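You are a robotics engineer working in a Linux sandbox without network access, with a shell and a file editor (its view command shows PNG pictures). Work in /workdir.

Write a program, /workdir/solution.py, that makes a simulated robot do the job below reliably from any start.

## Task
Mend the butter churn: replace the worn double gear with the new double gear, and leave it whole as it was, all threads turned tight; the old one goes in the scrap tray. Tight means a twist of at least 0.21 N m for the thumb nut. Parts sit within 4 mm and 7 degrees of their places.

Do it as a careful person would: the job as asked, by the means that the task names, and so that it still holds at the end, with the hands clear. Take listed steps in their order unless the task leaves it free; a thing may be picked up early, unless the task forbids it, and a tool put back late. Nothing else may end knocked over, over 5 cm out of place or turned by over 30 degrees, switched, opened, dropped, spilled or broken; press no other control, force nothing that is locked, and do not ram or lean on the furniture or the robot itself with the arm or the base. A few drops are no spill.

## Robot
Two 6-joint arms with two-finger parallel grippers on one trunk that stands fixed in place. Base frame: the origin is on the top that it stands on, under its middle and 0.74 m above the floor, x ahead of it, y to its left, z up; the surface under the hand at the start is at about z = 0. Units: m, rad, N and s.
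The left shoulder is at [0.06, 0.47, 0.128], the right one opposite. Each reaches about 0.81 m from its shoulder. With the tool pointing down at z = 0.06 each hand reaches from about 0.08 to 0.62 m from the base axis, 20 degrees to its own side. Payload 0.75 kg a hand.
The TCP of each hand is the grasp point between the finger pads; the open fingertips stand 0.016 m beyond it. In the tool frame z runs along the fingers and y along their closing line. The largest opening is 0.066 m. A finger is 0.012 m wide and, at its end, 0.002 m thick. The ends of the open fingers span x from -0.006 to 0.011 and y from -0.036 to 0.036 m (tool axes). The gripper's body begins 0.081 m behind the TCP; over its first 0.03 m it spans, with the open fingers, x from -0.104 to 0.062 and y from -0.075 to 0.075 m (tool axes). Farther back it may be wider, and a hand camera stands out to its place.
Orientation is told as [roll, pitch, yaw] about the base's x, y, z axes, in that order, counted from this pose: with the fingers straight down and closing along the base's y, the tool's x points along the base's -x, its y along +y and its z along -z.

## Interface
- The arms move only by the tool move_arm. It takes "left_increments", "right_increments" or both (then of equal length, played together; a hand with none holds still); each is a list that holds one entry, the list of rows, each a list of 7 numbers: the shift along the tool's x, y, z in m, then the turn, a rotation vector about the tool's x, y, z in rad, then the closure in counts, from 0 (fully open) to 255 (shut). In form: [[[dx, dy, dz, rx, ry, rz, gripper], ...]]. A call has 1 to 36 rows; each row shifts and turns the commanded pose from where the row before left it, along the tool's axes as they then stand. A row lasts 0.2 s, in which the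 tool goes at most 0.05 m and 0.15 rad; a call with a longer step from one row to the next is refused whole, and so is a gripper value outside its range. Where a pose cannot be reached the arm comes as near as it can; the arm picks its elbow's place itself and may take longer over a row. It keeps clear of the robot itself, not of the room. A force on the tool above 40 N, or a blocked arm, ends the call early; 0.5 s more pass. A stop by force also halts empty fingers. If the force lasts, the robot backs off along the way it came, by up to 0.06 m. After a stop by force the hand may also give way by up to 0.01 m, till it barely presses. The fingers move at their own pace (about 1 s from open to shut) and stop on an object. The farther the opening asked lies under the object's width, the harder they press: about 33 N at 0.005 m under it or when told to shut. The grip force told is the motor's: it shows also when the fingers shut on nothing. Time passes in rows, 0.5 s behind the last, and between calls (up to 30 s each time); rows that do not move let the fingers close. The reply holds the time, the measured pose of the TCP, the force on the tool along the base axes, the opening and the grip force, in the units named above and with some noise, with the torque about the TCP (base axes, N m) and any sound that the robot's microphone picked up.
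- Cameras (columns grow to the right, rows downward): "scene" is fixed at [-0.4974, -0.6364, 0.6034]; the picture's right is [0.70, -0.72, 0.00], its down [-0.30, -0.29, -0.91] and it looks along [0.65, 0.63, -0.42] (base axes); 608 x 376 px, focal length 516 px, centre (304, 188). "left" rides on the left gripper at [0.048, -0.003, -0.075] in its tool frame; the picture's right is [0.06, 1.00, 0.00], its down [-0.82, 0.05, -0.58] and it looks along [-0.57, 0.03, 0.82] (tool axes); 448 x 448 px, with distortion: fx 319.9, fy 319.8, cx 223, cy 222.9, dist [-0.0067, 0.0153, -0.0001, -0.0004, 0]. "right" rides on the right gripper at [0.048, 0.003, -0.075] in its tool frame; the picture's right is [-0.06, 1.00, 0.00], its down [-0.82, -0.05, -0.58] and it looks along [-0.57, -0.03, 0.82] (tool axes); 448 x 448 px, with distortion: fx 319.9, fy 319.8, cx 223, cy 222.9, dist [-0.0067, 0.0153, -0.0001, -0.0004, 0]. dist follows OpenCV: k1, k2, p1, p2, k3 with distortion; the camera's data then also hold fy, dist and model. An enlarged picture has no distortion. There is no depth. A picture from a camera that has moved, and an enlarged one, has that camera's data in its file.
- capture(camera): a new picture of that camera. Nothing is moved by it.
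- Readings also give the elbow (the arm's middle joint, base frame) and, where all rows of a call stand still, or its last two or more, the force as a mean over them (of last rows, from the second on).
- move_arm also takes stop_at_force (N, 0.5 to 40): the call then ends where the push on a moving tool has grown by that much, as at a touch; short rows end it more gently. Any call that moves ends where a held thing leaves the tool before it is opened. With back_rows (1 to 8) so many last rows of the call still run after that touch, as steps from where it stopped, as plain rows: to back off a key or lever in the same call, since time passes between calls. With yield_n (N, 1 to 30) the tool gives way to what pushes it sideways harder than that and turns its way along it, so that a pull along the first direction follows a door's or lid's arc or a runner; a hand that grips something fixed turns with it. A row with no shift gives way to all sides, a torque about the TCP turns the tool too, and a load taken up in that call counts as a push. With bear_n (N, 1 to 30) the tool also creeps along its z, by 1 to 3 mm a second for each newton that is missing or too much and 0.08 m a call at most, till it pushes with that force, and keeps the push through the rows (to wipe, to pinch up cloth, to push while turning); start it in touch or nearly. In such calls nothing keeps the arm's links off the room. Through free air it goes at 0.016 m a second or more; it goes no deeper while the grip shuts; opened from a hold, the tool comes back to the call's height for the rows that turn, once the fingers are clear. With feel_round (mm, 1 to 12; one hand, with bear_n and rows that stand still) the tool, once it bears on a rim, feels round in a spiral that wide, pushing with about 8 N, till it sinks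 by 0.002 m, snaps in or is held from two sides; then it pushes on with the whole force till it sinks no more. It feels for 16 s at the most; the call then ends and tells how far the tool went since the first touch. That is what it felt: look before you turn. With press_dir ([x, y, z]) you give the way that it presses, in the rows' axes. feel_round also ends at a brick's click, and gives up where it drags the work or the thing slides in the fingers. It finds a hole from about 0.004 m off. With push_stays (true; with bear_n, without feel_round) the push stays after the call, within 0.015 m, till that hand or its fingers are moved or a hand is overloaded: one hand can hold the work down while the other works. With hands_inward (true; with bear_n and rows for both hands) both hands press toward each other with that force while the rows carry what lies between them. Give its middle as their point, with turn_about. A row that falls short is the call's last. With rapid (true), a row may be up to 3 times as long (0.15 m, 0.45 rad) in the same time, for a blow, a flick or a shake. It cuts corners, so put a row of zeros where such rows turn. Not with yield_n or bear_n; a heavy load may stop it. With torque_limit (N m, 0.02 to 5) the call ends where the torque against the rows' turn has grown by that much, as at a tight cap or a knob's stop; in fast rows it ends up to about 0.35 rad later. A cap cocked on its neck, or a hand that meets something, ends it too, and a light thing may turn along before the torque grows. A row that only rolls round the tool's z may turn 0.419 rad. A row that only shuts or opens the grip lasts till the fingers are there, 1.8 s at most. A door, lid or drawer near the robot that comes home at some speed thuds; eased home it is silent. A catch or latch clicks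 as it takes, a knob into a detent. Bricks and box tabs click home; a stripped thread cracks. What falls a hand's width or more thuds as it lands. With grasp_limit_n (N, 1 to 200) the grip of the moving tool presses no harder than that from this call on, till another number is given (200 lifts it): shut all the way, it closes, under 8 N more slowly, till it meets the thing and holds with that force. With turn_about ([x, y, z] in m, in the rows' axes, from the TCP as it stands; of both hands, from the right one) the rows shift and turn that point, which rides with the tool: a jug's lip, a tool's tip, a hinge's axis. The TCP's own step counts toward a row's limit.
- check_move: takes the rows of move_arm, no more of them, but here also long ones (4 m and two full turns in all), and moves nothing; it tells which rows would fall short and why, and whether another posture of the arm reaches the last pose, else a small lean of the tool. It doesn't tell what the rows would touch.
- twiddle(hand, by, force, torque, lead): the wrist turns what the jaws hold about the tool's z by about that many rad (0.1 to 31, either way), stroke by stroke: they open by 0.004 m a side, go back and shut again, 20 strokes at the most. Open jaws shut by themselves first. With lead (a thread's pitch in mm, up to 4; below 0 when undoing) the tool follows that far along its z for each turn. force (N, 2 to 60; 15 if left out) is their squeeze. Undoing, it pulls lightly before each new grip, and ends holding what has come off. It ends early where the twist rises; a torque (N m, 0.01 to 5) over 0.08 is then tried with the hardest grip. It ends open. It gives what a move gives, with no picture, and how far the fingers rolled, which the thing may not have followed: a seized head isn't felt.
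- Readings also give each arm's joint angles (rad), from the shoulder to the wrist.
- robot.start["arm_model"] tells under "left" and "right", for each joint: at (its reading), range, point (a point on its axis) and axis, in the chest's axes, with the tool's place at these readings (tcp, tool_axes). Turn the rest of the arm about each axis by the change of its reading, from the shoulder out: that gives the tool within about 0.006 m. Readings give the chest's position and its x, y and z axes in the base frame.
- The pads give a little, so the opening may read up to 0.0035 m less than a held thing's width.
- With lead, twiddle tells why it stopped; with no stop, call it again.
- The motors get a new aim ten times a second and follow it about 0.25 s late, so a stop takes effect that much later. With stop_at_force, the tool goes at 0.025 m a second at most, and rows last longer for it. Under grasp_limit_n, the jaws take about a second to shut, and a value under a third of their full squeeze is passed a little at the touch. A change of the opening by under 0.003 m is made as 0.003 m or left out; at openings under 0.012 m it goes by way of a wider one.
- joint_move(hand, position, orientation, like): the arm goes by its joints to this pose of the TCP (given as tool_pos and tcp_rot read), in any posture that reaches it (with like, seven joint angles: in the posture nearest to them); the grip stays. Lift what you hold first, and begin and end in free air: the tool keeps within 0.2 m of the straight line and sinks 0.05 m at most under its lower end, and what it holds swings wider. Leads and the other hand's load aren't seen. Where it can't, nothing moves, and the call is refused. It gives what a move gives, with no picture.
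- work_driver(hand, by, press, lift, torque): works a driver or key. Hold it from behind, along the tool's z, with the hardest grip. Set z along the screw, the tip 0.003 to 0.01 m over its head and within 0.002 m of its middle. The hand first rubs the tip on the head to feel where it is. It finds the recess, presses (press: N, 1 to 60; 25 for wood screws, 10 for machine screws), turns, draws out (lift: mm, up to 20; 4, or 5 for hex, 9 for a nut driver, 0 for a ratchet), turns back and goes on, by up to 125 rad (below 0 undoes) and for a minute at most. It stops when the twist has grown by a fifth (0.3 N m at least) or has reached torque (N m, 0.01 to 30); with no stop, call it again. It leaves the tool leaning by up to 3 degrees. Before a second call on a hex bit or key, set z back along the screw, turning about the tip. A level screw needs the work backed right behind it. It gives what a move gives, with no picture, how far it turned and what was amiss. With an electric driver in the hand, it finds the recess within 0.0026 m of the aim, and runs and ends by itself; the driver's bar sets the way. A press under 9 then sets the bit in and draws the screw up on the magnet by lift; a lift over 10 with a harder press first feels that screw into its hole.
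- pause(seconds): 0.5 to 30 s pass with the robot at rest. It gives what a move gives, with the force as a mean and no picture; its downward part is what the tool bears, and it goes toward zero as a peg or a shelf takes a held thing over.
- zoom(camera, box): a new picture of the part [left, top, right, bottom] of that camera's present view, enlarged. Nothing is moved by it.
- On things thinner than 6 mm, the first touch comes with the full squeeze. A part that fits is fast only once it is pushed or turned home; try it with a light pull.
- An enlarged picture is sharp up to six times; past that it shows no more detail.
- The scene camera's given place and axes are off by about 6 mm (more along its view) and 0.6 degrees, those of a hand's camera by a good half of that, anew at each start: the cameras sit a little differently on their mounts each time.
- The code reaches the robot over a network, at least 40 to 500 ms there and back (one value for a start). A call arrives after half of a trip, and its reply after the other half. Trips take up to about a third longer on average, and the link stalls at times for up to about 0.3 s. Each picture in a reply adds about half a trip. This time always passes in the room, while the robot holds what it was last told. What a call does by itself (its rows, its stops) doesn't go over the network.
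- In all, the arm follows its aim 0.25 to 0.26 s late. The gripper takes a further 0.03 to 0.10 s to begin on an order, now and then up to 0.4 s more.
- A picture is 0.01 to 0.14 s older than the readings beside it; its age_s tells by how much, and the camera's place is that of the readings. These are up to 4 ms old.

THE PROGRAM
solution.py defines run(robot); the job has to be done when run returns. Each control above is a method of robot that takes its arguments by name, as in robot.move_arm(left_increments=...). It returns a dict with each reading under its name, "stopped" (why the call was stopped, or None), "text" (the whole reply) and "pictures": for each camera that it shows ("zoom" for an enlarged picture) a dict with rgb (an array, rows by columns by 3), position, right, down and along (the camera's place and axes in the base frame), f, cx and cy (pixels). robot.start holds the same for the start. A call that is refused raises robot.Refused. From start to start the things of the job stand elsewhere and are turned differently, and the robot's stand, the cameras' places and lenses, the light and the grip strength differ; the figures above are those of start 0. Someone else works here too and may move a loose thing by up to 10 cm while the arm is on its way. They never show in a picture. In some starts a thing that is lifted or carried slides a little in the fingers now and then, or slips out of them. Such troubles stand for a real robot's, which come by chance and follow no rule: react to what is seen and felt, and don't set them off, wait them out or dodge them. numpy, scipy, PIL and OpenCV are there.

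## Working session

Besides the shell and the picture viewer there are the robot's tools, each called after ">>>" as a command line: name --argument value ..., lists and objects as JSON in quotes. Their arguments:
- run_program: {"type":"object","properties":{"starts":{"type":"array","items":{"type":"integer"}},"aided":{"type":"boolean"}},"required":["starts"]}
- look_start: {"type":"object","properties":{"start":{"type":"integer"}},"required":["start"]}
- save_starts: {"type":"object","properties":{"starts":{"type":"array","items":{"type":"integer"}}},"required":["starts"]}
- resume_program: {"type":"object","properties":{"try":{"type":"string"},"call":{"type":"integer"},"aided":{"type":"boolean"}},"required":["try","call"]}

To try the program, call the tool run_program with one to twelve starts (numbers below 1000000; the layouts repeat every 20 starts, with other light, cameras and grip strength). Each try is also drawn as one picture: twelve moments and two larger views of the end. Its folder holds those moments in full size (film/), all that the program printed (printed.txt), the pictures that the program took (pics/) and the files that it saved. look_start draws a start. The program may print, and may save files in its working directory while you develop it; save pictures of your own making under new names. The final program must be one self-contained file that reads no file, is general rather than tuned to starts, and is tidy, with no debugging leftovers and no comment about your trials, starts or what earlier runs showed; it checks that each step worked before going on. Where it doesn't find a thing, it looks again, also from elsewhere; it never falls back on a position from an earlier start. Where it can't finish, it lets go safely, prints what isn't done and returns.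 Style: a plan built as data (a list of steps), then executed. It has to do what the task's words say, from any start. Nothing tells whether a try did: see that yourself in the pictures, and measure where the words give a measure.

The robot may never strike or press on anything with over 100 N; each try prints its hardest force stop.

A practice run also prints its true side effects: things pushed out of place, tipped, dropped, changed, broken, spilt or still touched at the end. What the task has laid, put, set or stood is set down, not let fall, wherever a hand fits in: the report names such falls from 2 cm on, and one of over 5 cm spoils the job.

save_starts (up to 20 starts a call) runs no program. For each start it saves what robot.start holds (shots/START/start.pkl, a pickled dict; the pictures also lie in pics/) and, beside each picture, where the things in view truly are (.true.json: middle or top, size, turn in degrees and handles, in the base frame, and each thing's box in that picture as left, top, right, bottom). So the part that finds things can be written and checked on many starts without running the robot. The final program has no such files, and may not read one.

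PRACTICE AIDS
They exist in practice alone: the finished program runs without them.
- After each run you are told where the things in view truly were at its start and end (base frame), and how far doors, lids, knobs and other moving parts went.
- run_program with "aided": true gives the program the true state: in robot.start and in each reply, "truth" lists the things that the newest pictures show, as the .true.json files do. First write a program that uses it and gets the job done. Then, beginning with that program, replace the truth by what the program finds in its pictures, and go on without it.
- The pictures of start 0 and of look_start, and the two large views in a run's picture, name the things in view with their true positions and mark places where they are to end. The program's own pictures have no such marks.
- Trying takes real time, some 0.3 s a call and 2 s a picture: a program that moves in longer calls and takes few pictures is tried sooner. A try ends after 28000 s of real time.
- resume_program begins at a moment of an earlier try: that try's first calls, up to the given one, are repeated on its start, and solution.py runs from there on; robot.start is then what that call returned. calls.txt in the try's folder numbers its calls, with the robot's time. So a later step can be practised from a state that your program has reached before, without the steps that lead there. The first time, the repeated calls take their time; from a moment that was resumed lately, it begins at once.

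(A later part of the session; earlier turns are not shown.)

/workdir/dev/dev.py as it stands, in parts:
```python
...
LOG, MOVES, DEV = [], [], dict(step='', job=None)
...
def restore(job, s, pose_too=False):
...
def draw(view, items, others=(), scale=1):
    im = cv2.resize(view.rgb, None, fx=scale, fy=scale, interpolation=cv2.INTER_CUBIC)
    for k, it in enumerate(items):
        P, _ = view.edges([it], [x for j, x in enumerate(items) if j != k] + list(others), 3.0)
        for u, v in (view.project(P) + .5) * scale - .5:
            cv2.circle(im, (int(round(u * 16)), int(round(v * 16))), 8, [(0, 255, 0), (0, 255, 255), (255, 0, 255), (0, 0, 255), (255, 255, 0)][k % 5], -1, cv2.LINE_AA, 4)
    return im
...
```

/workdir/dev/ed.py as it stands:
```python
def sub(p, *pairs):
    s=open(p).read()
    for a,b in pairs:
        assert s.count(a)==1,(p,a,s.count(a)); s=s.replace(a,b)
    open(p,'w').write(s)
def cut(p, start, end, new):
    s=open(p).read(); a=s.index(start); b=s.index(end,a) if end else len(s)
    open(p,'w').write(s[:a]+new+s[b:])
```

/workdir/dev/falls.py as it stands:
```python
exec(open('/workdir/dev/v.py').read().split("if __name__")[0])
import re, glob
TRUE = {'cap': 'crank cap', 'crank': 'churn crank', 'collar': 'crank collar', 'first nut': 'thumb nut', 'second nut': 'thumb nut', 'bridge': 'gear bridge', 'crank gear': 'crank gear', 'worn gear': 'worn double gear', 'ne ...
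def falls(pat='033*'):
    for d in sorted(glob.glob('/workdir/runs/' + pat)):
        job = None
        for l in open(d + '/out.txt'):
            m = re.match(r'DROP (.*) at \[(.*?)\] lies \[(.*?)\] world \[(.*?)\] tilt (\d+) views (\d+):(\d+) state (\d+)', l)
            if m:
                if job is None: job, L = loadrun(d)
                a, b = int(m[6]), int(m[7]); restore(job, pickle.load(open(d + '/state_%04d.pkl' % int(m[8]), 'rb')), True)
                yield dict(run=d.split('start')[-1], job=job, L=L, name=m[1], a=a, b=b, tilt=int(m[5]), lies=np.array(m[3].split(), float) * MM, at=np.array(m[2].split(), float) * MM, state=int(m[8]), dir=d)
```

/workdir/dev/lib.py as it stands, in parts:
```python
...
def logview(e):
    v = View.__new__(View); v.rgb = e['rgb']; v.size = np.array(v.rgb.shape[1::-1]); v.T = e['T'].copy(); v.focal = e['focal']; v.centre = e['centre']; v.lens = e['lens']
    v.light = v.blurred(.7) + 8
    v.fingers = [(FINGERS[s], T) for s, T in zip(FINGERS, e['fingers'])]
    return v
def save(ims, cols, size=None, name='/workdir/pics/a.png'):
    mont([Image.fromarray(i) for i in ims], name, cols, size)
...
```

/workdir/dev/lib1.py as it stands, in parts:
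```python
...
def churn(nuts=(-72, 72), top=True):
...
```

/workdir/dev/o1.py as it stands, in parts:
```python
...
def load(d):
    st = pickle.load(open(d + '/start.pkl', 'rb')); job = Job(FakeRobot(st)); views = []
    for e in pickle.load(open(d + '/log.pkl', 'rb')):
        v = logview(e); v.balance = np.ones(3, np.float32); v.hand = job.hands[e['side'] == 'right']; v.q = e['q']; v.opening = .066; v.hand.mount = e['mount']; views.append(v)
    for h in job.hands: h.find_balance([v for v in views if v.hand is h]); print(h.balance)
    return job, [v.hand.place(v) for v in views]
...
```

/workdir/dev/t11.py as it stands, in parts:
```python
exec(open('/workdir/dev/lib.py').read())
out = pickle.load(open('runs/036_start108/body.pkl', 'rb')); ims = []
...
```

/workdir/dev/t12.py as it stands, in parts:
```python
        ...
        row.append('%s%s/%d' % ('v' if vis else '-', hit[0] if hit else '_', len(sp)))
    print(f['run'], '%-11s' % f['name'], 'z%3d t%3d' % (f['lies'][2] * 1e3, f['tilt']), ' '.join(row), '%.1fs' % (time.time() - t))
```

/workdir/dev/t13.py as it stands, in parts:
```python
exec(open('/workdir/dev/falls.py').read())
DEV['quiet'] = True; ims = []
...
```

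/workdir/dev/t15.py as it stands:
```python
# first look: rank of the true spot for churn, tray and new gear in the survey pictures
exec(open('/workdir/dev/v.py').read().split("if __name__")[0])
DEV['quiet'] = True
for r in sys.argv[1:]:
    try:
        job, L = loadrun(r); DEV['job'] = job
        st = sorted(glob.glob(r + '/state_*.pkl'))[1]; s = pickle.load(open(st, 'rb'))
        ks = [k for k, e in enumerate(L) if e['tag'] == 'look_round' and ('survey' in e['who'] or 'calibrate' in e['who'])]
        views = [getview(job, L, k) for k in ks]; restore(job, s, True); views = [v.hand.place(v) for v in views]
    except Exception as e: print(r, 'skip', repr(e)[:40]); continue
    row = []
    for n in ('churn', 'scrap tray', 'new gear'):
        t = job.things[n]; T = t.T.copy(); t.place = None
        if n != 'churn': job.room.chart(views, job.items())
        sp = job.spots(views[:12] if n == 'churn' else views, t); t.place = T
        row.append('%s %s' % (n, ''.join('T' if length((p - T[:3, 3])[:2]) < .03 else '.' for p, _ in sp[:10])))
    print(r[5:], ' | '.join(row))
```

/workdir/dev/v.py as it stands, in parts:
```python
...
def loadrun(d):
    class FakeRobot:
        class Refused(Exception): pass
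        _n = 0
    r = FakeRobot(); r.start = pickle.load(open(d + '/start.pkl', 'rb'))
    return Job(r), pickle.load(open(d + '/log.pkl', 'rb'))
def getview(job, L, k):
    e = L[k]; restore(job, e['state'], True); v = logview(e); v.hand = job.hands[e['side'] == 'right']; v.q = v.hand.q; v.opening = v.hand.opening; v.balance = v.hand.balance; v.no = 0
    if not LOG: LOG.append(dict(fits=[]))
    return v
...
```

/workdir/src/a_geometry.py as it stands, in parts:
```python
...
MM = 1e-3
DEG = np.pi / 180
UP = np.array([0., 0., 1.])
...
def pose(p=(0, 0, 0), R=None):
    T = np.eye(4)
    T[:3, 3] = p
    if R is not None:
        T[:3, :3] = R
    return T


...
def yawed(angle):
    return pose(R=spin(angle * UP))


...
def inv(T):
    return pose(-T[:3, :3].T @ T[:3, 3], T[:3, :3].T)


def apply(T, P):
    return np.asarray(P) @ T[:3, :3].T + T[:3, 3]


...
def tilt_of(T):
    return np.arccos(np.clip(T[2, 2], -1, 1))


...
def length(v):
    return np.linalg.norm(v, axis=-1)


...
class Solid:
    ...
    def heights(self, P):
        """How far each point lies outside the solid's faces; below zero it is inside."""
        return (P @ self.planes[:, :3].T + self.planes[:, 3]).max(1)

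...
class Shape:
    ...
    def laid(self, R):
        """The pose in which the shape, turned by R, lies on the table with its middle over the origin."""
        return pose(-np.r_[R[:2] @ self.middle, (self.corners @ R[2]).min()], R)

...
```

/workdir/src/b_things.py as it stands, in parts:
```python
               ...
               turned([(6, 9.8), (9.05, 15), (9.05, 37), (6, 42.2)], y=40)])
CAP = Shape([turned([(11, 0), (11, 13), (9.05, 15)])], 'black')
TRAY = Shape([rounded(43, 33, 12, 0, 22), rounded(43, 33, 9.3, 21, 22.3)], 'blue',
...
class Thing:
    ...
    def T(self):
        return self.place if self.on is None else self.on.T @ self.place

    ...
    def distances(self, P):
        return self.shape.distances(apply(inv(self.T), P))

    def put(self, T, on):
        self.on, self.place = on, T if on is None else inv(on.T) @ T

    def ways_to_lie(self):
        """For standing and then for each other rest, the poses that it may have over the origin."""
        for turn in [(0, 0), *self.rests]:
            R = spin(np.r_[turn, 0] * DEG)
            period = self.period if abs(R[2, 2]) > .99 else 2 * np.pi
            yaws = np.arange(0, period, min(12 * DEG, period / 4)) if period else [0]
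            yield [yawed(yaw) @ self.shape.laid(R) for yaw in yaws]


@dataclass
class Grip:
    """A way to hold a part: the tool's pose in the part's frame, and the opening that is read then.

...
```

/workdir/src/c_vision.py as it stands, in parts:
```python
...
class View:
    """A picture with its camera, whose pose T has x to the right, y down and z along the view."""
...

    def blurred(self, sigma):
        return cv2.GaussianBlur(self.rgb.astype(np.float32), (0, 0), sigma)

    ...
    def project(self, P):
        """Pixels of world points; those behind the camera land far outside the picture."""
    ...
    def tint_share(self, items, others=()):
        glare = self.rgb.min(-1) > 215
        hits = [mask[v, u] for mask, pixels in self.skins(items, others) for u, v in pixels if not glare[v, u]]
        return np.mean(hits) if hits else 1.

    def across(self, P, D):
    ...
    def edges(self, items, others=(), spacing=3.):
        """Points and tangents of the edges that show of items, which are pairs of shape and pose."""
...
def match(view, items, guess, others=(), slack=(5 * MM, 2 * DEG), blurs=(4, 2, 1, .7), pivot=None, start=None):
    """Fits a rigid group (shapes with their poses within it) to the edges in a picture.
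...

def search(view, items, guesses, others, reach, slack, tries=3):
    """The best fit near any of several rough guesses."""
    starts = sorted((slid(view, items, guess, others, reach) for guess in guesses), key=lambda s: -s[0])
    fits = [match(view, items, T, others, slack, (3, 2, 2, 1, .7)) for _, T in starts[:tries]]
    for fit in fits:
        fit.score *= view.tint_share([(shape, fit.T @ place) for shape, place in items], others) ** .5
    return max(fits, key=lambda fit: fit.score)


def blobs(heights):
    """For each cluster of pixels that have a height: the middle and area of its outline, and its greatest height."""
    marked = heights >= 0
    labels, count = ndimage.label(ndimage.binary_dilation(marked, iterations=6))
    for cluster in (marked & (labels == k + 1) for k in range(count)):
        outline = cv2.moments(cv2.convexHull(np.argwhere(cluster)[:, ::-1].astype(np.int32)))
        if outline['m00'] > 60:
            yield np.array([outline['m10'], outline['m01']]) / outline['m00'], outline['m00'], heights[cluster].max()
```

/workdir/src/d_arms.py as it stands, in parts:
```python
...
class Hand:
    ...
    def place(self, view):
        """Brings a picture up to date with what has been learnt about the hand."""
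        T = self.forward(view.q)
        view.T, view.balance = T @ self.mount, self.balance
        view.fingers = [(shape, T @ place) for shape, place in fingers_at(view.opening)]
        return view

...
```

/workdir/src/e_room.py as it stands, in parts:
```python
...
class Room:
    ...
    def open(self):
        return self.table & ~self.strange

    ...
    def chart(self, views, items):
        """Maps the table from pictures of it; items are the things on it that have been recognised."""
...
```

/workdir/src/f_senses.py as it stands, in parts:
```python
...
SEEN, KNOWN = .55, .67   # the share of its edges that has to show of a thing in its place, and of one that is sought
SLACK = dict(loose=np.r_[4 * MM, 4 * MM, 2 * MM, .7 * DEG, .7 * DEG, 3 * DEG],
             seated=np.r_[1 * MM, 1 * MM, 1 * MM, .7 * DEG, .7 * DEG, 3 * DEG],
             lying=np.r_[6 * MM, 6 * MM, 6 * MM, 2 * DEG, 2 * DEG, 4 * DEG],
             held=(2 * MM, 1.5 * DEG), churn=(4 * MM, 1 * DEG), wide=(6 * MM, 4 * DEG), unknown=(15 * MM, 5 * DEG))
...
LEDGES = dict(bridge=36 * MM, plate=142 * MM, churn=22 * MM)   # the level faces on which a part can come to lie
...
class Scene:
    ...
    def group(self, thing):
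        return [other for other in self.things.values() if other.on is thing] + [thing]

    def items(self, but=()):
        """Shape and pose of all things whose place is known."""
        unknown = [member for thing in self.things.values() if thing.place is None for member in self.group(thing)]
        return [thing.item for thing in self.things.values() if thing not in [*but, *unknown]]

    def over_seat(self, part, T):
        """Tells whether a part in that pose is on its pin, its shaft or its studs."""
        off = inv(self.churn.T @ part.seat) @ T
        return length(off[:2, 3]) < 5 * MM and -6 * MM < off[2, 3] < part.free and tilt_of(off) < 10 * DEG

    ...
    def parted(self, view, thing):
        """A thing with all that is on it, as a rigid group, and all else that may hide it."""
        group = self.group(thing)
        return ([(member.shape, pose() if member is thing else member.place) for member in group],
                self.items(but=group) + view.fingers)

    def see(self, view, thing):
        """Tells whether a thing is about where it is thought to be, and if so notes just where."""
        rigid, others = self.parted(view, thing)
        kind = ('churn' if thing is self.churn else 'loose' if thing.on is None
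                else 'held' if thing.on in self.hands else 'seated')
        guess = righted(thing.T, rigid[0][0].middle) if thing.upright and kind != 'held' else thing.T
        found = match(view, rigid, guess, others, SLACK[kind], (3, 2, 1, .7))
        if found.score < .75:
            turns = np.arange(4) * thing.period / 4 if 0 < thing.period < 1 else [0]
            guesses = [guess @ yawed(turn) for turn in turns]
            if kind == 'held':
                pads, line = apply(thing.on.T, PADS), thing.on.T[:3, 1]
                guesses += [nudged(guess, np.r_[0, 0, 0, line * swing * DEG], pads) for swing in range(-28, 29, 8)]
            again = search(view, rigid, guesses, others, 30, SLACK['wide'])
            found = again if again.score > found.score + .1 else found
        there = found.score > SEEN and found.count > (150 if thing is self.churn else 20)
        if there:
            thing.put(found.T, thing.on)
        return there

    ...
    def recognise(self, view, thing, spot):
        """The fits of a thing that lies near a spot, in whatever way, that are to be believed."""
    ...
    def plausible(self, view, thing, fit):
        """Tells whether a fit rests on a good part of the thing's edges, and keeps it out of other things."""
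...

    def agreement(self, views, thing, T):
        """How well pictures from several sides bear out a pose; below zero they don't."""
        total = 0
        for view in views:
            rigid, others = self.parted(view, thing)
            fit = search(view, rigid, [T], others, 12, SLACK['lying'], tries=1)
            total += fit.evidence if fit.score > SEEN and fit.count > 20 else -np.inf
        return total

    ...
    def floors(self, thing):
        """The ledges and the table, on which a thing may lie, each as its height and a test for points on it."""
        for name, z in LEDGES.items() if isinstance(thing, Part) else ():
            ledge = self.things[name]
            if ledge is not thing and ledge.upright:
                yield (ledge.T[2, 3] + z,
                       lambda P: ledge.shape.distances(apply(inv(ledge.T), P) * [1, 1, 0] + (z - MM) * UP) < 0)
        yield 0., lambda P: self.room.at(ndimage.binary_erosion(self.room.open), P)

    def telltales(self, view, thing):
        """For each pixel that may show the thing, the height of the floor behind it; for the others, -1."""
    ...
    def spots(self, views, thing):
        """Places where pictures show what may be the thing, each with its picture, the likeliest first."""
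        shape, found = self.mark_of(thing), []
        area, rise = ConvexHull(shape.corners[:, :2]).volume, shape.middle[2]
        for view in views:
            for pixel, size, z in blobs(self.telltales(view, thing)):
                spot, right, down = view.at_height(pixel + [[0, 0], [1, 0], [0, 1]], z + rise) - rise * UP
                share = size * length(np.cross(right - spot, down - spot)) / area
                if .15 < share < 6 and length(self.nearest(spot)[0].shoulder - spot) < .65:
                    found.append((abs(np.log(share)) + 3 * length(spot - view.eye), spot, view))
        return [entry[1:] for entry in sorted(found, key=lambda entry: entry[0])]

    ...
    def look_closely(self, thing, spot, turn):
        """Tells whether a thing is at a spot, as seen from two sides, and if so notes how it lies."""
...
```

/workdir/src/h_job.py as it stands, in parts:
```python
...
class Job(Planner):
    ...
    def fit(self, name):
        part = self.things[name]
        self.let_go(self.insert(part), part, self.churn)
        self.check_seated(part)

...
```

```bash
cd /workdir; sed -i 's/^    row = \[\]$/    row = []\n    if job.things["new gear"].place is None or job.tray.place is None: continue/' dev/t15.py; python3 dev/t15.py runs/020_start5* runs/02[1-9]* runs/03[2-4]* 2>&1 | grep -v skip | awk '{printf "%s %s %s %s; ", substr($1,10), $3, $7, $11} END{print ""}'
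cat > dev/t16.py <<'EOF'
# close looks at fallen parts, replayed from logged pictures
exec(open('/workdir/dev/falls.py').read())
DEV['quiet'] = True; ims = []; rng = np.random.default_rng(1)
for f in falls():
    if len(sys.argv) > 1 and not re.search(sys.argv[1], f['run'] + ' ' + f['name']): continue
    job, L = f['job'], f['L']; DEV['job'] = job; part = job.things[f['name']]
    ks = list(range(f['a'], f['b'])); ks = ks[4:6] if len(ks) >= 6 else ks[:2]
    views = [getview(job, L, k) for k in ks]; job.see(views[0], job.churn); c = apply(job.churn.T, f['lies']); part.put(pose(c + .1 * UP), None)
    it = iter(views)
    def pic(*a):
        v = next(it); job.see(v, job.churn); return v
    job.picture_of = pic
    seat = apply(job.churn.T, part.seat[:3, 3])
    if length(c - apply(job.churn.T @ part.seat, part.shape.middle)) < .03: spot = seat + 4 * MM * UP
    else: spot = np.r_[c[:2] + rng.normal(0, .005, 2), next((z for z, on in job.floors(part) if z < c[2] and on(c[None])), 0.)]
    t = time.time(); ok = job.look_closely(part, spot, 0)
    print(f['run'], '%-11s' % f['name'], 'z%3d t%3d' % (f['lies'][2] * 1e3, f['tilt']), ok, ('off %s tilt %.0f %s' % (((part.middle - c) * 1e3).round(), tilt_of(part.T) / DEG, 'SEAT' if part.on else '')) if ok else ' '.join('%.2f/%d' % (m.score, m.count) for m in DEV['fits']), '%.1fs' % (time.time() - t))
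    del job.picture_of
EOF
python3 dev/t16.py 2>&1 | tail -40
```

```text
51 TTTT...... TTTTT.TTTT TTTTT....T; 41 TTT.T..T.. TTTTTTTT.. TTTTTTTTTT; 43 TT.T.T.... TTTTTTTTT TTTTT.TTTT; 43 | new ; 43 | new ; 60 TT..TTT... TTTTTTTTT TTTTTTT.T.; 65 T.T.TTT... TTTTTTTTTT TTT..TTTT.; 68 TT.TT..... TTTTTTTT. TTTTTTTTTT; 71 TTT.T..... TTTTTTTT.. TTTTT..T.T; 71 TTT.T..... TTTTTTTT.. TT.TTTTT.T; 72 T..T..T..T TTTTTTTTTT TTT.TTTTT.; 73 TT.TTT...T TTTTTTTT TTTTTTTTTT; 85 ...TT.T... TTTTTTTTT. TT.TTTTTT.; 88 TT.T.T.... TTTTTTTT. TT.T.TTT..; 94 .TTT..T..T TTTTTTTTTT TTTTTTT.T.; 90 .TT..T.... TTTTTTTT.T TTTTT.TTTT; 92 T..T...... TTTTTTTTT. ..........; 93 TTT..T.... TTTTTTTTT. ..........; 96 ...TT....T TTTTTTTTTT TTTTT.TTTT; 102 TT..TTT... TTTTTTTTTT TTTT.TTT..; 103 TT.T..T... TTTTTTTTT TTTTTTTTT.; 106 TTT....T.. TTTTTTTTTT TTT..TT.T.; 97 T....TT... TTTTTTTTTT ..TT...TTT; 98 T.TTT.T... TTTTTTTTT. ....TTTT..; 99 T.TT.TT... TTTTTTTTT. TTTTTT..T.; 107 .T..T.T.T. TTTTTTTT.. ....TT.T..; 108 TT..TT.... TTTTTTTT. TTTTTTTTTT; 
102 cap         z  8 t180 True off [-3.  6. -0.] tilt 180  3.0s
102 crank       z 13 t 90 True off [-2.  6. -2.] tilt 89  7.8s
102 collar      z183 t  0 False 0.00/74 0.44/33 0.93/69 0.00/56 0.96/67 0.00/54 2.9s
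103 cap         z211 t  0 True off [ 1. -2. -1.] tilt 0 SEAT 3.0s
103 crank       z173 t180 True off [-0. -2. 25.] tilt 0  11.2s
103 collar      z147 t  0 True off [ 2. -2. -1.] tilt 0  3.1s
103 first nut   z192 t  0 True off [ 1. -3. -1.] tilt 2 SEAT 2.9s
103 second nut  z  7 t180 False 1.00/28 0.73/11 1.00/28 1.4s
103 bridge      z 15 t 75 False 0.23/94 0.50/190 0.20/104 4.4s
103 crank gear  z 27 t  0 True off [ 2. -3. -3.] tilt 0  10.1s
103 worn gear   z153 t  0 True off [ 3. -4.  3.] tilt 1 SEAT 6.4s
106 cap         z186 t  0 True off [ 5.  1. -2.] tilt 179  4.2s
106 crank       z208 t  0 True off [ 4.  1. -0.] tilt 0 SEAT 6.6s
106 collar      z183 t  0 False 0.54/58 0.73/53 0.99/75 0.33/32 0.99/75 0.33/29 0.28/57 0.72/51 3.3s
106 first nut   z  8 t180 True off [ 2.  4. -5.] tilt 179  3.0s
106 second nut  z  7 t  0 True off [ 5. -1. -1.] tilt 1  3.5s
106 bridge      z 26 t174 True off [ 6. -1.  2.] tilt 175  6.8s
97 cap         z 11 t 86 True off [ 6. -3.  1.] tilt 88  2.7s
97 crank       z208 t  0 True off [ 5. -3.  0.] tilt 1 SEAT 7.2s
98 cap         z  8 t  0 True off [-4. -2. -3.] tilt 0  3.6s
98 crank       z219 t 28 False 0.57/123 0.52/135 0.42/87 0.43/102 5.7s
98 collar      z183 t  0 False 0.93/39 0.47/24 1.2s
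98 first nut   z  7 t180 False 0.59/61 0.45/41 0.54/107 1.3s
98 second nut  z  8 t180 True off [-0.  0. -2.] tilt 179  3.1s
98 bridge      z160 t  0 True off [-1. -0.  2.] tilt 1 SEAT 5.8s
98 crank gear  z 14 t114 True off [ 1. -0.  4.] tilt 113  10.2s
98 worn gear   z153 t  0 True off [ 0.  1. -1.] tilt 1 SEAT 8.5s
99 cap         z 11 t 86 True off [-2. -2. -3.] tilt 87  3.1s
99 crank       z 12 t 90 True off [-2. -5. -2.] tilt 92  10.2s
99 collar      z183 t  0 True off [-2. -4. -1.] tilt 1  2.4s
99 first nut   z 14 t 90 True off [-2. -3.  1.] tilt 90  2.5s
99 second nut  z186 t  0 True off [-1. -4. -2.] tilt 0  4.0s
99 bridge      z160 t  0 False 0.44/129 0.31/124 0.42/139 2.9s
99 crank gear  z183 t  0 True off [-3. -4.  1.] tilt 0 SEAT 9.9s
99 worn gear   z 16 t130 False 0.45/122 0.46/115 0.73/177 0.48/86 2.9s
```

```bash
cd /workdir; cat > dev/t17.py <<'EOF'
exec(open('/workdir/dev/falls.py').read())
DEV['quiet'] = True; ims = []
def crop(im, p, r=90):
    return cv2.resize(np.pad(im, ((r, r), (r, r), (0, 0)))[int(p[1]):int(p[1]) + 2 * r, int(p[0]):int(p[0]) + 2 * r], (300, 300), interpolation=cv2.INTER_CUBIC)
for r in ('029_start92', '032_start93', '033_start98', '034_start107'):
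    r = 'runs/' + r; job, L = loadrun(r); DEV['job'] = job
    s = pickle.load(open(sorted(glob.glob(r + '/state_*.pkl'))[1], 'rb'))
    views = [getview(job, L, k) for k, e in enumerate(L) if e['tag'] == 'look_round' and ('survey' in e['who'] or 'calibrate' in e['who'])]; restore(job, s, True); views = [v.hand.place(v) for v in views]
    t = job.things['new gear']; T = t.T; t.place = None; job.room.chart(views, job.items())
    for p, v in job.spots(views, t)[:2]:
        im = v.rgb.copy(); im[job.telltales(v, t) >= 0] = (0, 255, 0); ims.append(crop(im, v.project(p)[0])); print(r, p, T[:3, 3])
for f in falls():
    for key, i in (('102 collar', 0), ('103 bridge', 4), ('98 first nut', 4), ('99 worn gear', 4), ('106 cap', 4), ('103 crank', 1), ('98 crank', 4)):
        if key == f['run'] + ' ' + f['name']:
            job, L = f['job'], f['L']; DEV['job'] = job; part = job.things[f['name']]; v = getview(job, L, f['a'] + i); job.see(v, job.churn); c = apply(job.churn.T, f['lies'])
            spot = np.r_[c[:2], next((z for z, on in job.floors(part) if z < c[2] and on(c[None])), 0.)]
            job.recognise(v, part, spot); fit = max(DEV['fits'], key=lambda m: m.count)
            print(key, spot, [(round(m.score, 2), m.count, round(tilt_of(m.T) / DEG), bool(job.plausible(v, part, m)), round(apply(m.T, part.shape.corners)[:, 2].min() * 1e3)) for m in DEV['fits']], v.rgb[tuple(v.project(c + .013 * np.array([1, 0, .3]))[0].astype(int)[::-1])])
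            ims.append(crop(draw(v, [(part.shape, fit.T)], job.items(but=[part]) + v.fingers), v.project(c)[0], int(max(50, 400 * part.shape.radius / length(c - v.eye)))))
save(ims, 5, 300)
EOF
python3 dev/t17.py
```

```text
runs/029_start92 [ 0.09 -0.19  0.18] [0.12 0.11 0.  ]
runs/029_start92 [ 0.09 -0.19  0.18] [0.12 0.11 0.  ]
runs/032_start93 [ 0.21 -0.24  0.14] [0.08 0.04 0.  ]
runs/032_start93 [ 0.18 -0.26  0.18] [0.08 0.04 0.  ]
runs/033_start98 [ 0.03 -0.25  0.14] [0.04 0.16 0.  ]
runs/033_start98 [ 0.11 -0.26  0.18] [0.04 0.16 0.  ]
runs/034_start107 [ 0.19 -0.18  0.14] [0.29 0.15 0.  ]
runs/034_start107 [ 0.09 -0.17  0.14] [0.29 0.15 0.  ]
102 collar [ 0.2  -0.1   0.18] [(np.float64(0.93), 70, 1, True, 177), (np.float64(0.61), 61, 89, True, 170)] [169  71  29]
103 crank [ 0.09 -0.22  0.14] [(np.float64(0.72), 88, 3, True, 163), (np.float64(0.61), 74, 92, False, 157), (np.float64(0.54), 49, 91, False, 145), (np.float64(0.64), 87, 162, False, 149)] [41  6  3]
103 bridge [ 0.28 -0.27  0.  ] [(np.float64(0.23), 103, 3, False, -11), (np.float64(0.51), 186, 85, True, -8), (np.float64(0.23), 111, 177, False, -8)] [210 101  87]
106 cap [ 0.22 -0.19  0.18] [(np.float64(0.85), 119, 0, True, 178), (np.float64(0.55), 43, 92, True, 166), (np.float64(0.96), 87, 180, True, 176)] [44 36 30]
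98 crank [ 0.09 -0.22  0.18] [(np.float64(0.54), 117, 2, True, 170), (np.float64(0.52), 133, 90, False, 172), (np.float64(0.45), 70, 89, False, 172), (np.float64(0.42), 114, 161, False, 174)] [220 218 206]
98 first nut [ 0.04 -0.05  0.  ] [(np.float64(0.6), 62, 1, True, -7), (np.float64(0.46), 46, 92, True, 5), (np.float64(0.53), 107, 179, True, -4)] [253 241 135]
99 worn gear [ 0.01 -0.17  0.  ] [(np.float64(0.43), 120, 0, False, 5), (np.float64(0.42), 106, 90, True, -5), (np.float64(0.7), 171, 130, False, -7), (np.float64(0.51), 89, 179, False, -9)] [62 32  3]
```

View /workdir/pics/a.png

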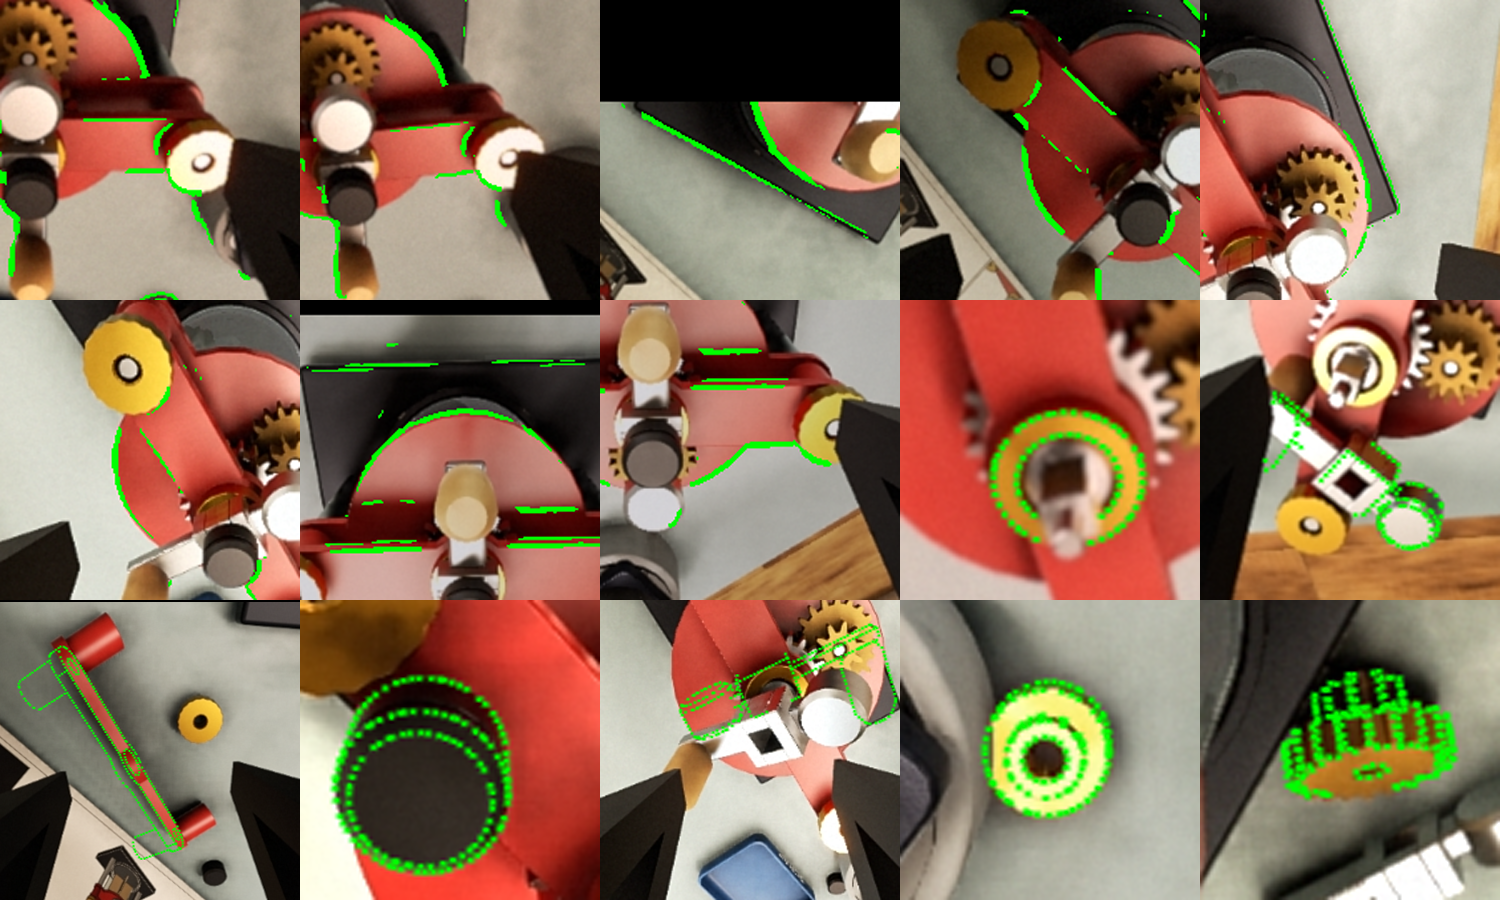

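```bash
cd /workdir; cat > /tmp/e4.py <<'EOF'
exec(open('/workdir/dev/ed.py').read())
sub('src/b_things.py', ("(9.05, 15)])], 'black')", "(9.05, 15)])], 'black', rims=[(3.4, 0)])"),
("""            yield [yawed(yaw) @ self.shape.laid(R) for yaw in yaws]
""", """            yield [yawed(yaw) @ self.shape.laid(R) for yaw in yaws]

    def ways_to_lean(self):
        \"\"\"Poses over the origin that are turned every way, for when it is propped up by something else.\"\"\"
        return [self.shape.laid(R) for R in Rotation.random(int(150 + 200 * self.period), random_state=1).as_matrix()]
"""))
sub('src/c_vision.py', ("""        glare = self.rgb.min(-1) > 215
""", """        glare = self.rgb[..., :2].min(-1) > 230
"""), ("        return np.mean(hits) if hits else 1.\n", "        return (sum(hits) + 2) / (len(hits) + 2)\n"),
("""    def blurred(self, sigma):""", """    def halved(self):
        \"\"\"The same view with half as many rows and columns, in which a rough guess is less far off.\"\"\"
        (f, fy), (cx, cy), (right, down, along, eye) = self.focal / 2, (self.centre + .5) / 2, self.T[:3].T
        view = View(dict(rgb=cv2.resize(self.rgb, None, fx=.5, fy=.5, interpolation=cv2.INTER_AREA), dist=self.lens,
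                         position=eye, right=right, down=down, along=along, f=f, fy=fy, cx=cx, cy=cy))
        view.balance = self.balance
        return view

    def blurred(self, sigma):"""),
("""def search(view, items, guesses, others, reach, slack, tries=3):
    \"\"\"The best fit near any of several rough guesses.\"\"\"
    starts = sorted((slid(view, items, guess, others, reach) for guess in guesses), key=lambda s: -s[0])
    fits = [match(view, items, T, others, slack, (3, 2, 2, 1, .7)) for _, T in starts[:tries]]
""", """def search(view, items, guesses, others, reach, slack, tries=3, rough=None):
    \"\"\"The best fit near any of several guesses, which are first tried in a rougher view if one is given.\"\"\"
    rough, fits = rough or view, []
    for _, T in sorted((slid(rough, items, guess, others, reach) for guess in guesses), key=lambda s: -s[0])[:tries]:
        start = match(rough, items, T, others, slack, (3, 2) if rough is view else (3, 3, 2, 2, 1)).T
        fits.append(match(view, items, T, others, slack, (2, 1, .7), start=start))
"""))
cut('src/c_vision.py', "def blobs(heights):", None, '''def blobs(heights):
    """Yields each cluster of pixels that have a height.

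    It is told by its middle, the area within its outline, its pixels per length of that outline and its greatest height.
    """
    marked = heights >= 0
    labels, count = ndimage.label(ndimage.binary_dilation(marked, iterations=6))
    for cluster in (marked & (labels == k + 1) for k in range(count)):
        outline = cv2.convexHull(np.argwhere(cluster)[:, ::-1].astype(np.int32))
        area, x, y = map(cv2.moments(outline).get, ('m00', 'm10', 'm01'))
        if area > 60:
            yield np.array([x, y]) / area, area, cluster.sum() / cv2.arcLength(outline, True), heights[cluster].max()
''')
sub('src/f_senses.py', ("for pixel, size, z in blobs(", "for pixel, size, fullness, z in blobs("),
("""                    found.append((abs(np.log(share)) + 3 * length(spot - view.eye), spot, view))
""", """                    doubt = abs(np.log(share)) - 2 * np.log(min(fullness, 4)) + 3 * length(spot - view.eye)
                    found.append((doubt, spot, view))
"""),
("for name, z in LEDGES.items() if isinstance(thing, Part) else ():", "for name, z in LEDGES.items() if isinstance(thing, Part) and thing.place is not None else ():"),
("lying=np.r_[6 * MM, 6 * MM, 6 * MM, 2 * DEG, 2 * DEG, 4 * DEG],", "lying=np.r_[6 * MM, 6 * MM, 6 * MM, 2 * DEG, 2 * DEG, 6 * DEG], leaning=(10 * MM, 15 * DEG),"))
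cut('src/f_senses.py', "        rigid, others = self.parted(view, thing)\n        fits = [search(view, rigid, [pose(spot", "    def agreement(", '''        (rigid, others), rough = self.parted(view, thing), view.halved()
        fits = [search(view, rigid, [pose(spot + z * UP) @ T for T in poses for z in (-.004, .004)],
                       others, 22, SLACK['lying'], 6, rough) for poses in thing.ways_to_lie()]
        fits = [fit for fit in fits if abs(apply(fit.T, thing.shape.corners)[:, 2].min() - spot[2]) < 12 * MM]
        if isinstance(thing, Part) and all(fit.score < .8 for fit in fits):
            guesses = [pose(spot) @ T for T in thing.ways_to_lean()]
            fits.append(search(view, rigid, guesses, others, 22, SLACK['leaning'], 20, rough))
        return [fit for fit in fits if fit.score > KNOWN and self.plausible(view, thing, fit)]

    def plausible(self, view, thing, fit):
        """Tells whether a fit rests on a good part of the thing's edges, and keeps it out of other things."""
        if isinstance(thing, Part) and self.over_seat(thing, fit.T):
            return fit.count > 35
        cores = apply(fit.T, thing.shape.middles)
        inside = [shape.distances(apply(inv(T), cores)) < -3 * MM
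                  for shape, T in self.items(but=self.group(thing)) + self.room.body if not shape.hollow]
        whole = len(view.edges([(thing.shape, fit.T)])[0])
        return fit.count > max(25, .4 * whole) and np.any([cores[:, 2] < -8 * MM, *inside], axis=0).mean() < .3

''')
sub('dev/lib.py', ("v.light = v.blurred(.7) + 8", "v.light = v.blurred(.7) + 8; v.balance = np.ones(3, np.float32)"))
EOF
python3 /tmp/e4.py && (python3 dev/t15.py runs/029* runs/03[2-4]* 2>&1 | grep -v skip | awk '{printf "%s %s %s %s; ", substr($1,10), $3, $7, $11} END{print ""}' & OMP_NUM_THREADS=1 python3 dev/t16.py 2>&1 | tail -40 | sed 's/  */ /g'; wait)
```

```text
90 .TT.T..... TTTTTTTT.T TTTTTTTTTT; 92 T..T...... TTTTTTTTT. TTTTTTTTT.; 93 TTT.T..... TTTTTTTTT. .....T....; 96 ..TT....T. TTTTTTTTTT TTTTTTTTT.; 102 TT.TTT.... TTTTTTTTTT TTTTTTT..T; 103 TT.T..T... TTTTTTTTT TTTTTTTTT.; 106 TTT...T... TTTTTTTTTT TTTTTTTT..; 97 T...T.T... TTTTTTTTTT TTTTTTTTTT; 98 TTT.T.T... TTTTTTTTT. TTTTTTT.T.; 99 TTT.TT.... TTTTTTTTT. TTTTTTT.T.; 107 .T.T..T.T. TTTTTTTT.. TTTTTTTT..; 108 TT.TT..... TTTTTTTT. TTTTTTTTTT; 
102 cap z 8 t180 True off [-2. 5. -1.] tilt 179 3.7s
102 crank z 13 t 90 True off [-2. 6. -2.] tilt 89 29.5s
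102 collar z183 t 0 True off [-1. 5. -1.] tilt 0 SEAT 3.8s
103 cap z211 t 0 True off [ 1. -2. -1.] tilt 0 SEAT 3.9s
103 crank z173 t180 True off [ 1. -2. 27.] tilt 1 27.0s
103 collar z147 t 0 True off [ 2. -2. -1.] tilt 0 2.2s
103 first nut z192 t 0 True off [ 1. -3. -1.] tilt 2 SEAT 2.1s
103 second nut z 7 t180 False 1.00/27 0.78/25 0.93/26 0.9s
103 bridge z 15 t 75 True off [ 1. -2. -1.] tilt 75 7.4s
103 crank gear z 27 t 0 True off [ 2. -3. -3.] tilt 0 7.8s
103 worn gear z153 t 0 True off [ 1. -4. 1.] tilt 0 SEAT 10.8s
106 cap z186 t 0 True off [ 5. 1. -1.] tilt 0 5.8s
106 crank z208 t 0 True off [ 4. 1. -0.] tilt 0 SEAT 11.3s
106 collar z183 t 0 False 0.55/62 0.69/55 0.69/64 0.99/75 0.49/31 0.99/74 0.38/30 0.53/30 0.64/47 0.32/56 0.61/54 4.8s
106 first nut z 8 t180 True off [ 2. 4. -5.] tilt 179 3.0s
106 second nut z 7 t 0 True off [ 4. 0. -1.] tilt 0 3.2s
106 bridge z 26 t174 True off [ 6. -1. 1.] tilt 174 10.8s
97 cap z 11 t 86 True off [ 6. -3. 1.] tilt 88 2.2s
97 crank z208 t 0 True off [ 5. -3. 0.] tilt 1 SEAT 5.0s
98 cap z 8 t 0 True off [-3. -1. -2.] tilt 0 3.1s
98 crank z219 t 28 True off [-1. 1. -1.] tilt 28 34.6s
98 collar z183 t 0 True off [-1. 0. -1.] tilt 0 SEAT 2.2s
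98 first nut z 7 t180 True off [-2. 1. -4.] tilt 179 2.6s
98 second nut z 8 t180 True off [ 1. 1. -2.] tilt 179 3.0s
98 bridge z160 t 0 True off [-1. -0. 2.] tilt 1 SEAT 12.5s
98 crank gear z 14 t114 True off [ 2. -1. 4.] tilt 113 8.9s
98 worn gear z153 t 0 True off [ 1. 0. -0.] tilt 0 SEAT 15.8s
99 cap z 11 t 86 True off [-2. -2. -4.] tilt 87 2.9s
99 crank z 12 t 90 True off [-2. -5. -1.] tilt 92 19.9s
99 collar z183 t 0 True off [-3. -4. -2.] tilt 1 2.6s
99 first nut z 14 t 90 True off [-2. -3. 1.] tilt 90 2.6s
99 second nut z186 t 0 True off [-1. -4. -1.] tilt 0 3.5s
99 bridge z160 t 0 True off [-2. -5. 1.] tilt 2 SEAT 17.5s
99 crank gear z183 t 0 True off [-2. -4. 1.] tilt 0 SEAT 18.2s
99 worn gear z 16 t130 True off [-2. -5. 1.] tilt 130 12.5s
```

```bash
cd /workdir && ls && wc -l src/*.py && cat dev/mk.sh && ls dev && ls runs | tail -20
```

```text
dev
pics
runs
shots
solution.py
src
src_024
src_025
src_026
src_034
start0
  236 src/a_geometry.py
  230 src/b_things.py
  274 src/c_vision.py
  342 src/d_arms.py
  100 src/e_room.py
  341 src/f_senses.py
  101 src/g_choices.py
  336 src/h_job.py
   50 src/i_plan.py
 2010 total
#!/bin/sh
cd /workdir && cat src/[a-z]_*.py dev/dev.py $(for p in "$@"; do echo dev/$p.py; done) > solution.py && python3 -c "import solution; solution.run"
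bare.py
dev.py
drop.py
e1.py
e10.py
e11.py
e2.py
e3.py
e4.py
e5.py
e6.py
e7.py
e8.py
e9.py
ed.py
f1.py
f2.py
f3.py
falls.py
fit1.pkl
gather.py
kin.py
lay.py
layouts.pkl
lib.py
lib0.py
lib1.py
m1.py
m2.py
mk.sh
mont.py
o1.py
p0.py
p1.py
p2.py
p3.py
p4.py
p5.py
p6.py
path.py
r1.py
r2.py
rechart.py
s1.py
s2.py
sf.py
shapefit.py
show.sh
sim.py
src_ctx2
st17.py
t1.py
t10.py
t11.py
t12.py
t13.py
t14.py
t15.py
t16.py
t17.py
t2.py
t3.py
t4.py
t5.py
t6.py
t7.py
t8.py
t9.py
thick.py
tone.py
v.py
vis.py
026_start88
026_start94
027_start88
028_start88
029_start90
029_start92
030_start90
031_start90
032_start93
032_start96
033_start102
033_start103
033_start106
033_start97
033_start98
033_start99
034_start107
034_start108
035_start108
036_start108
```

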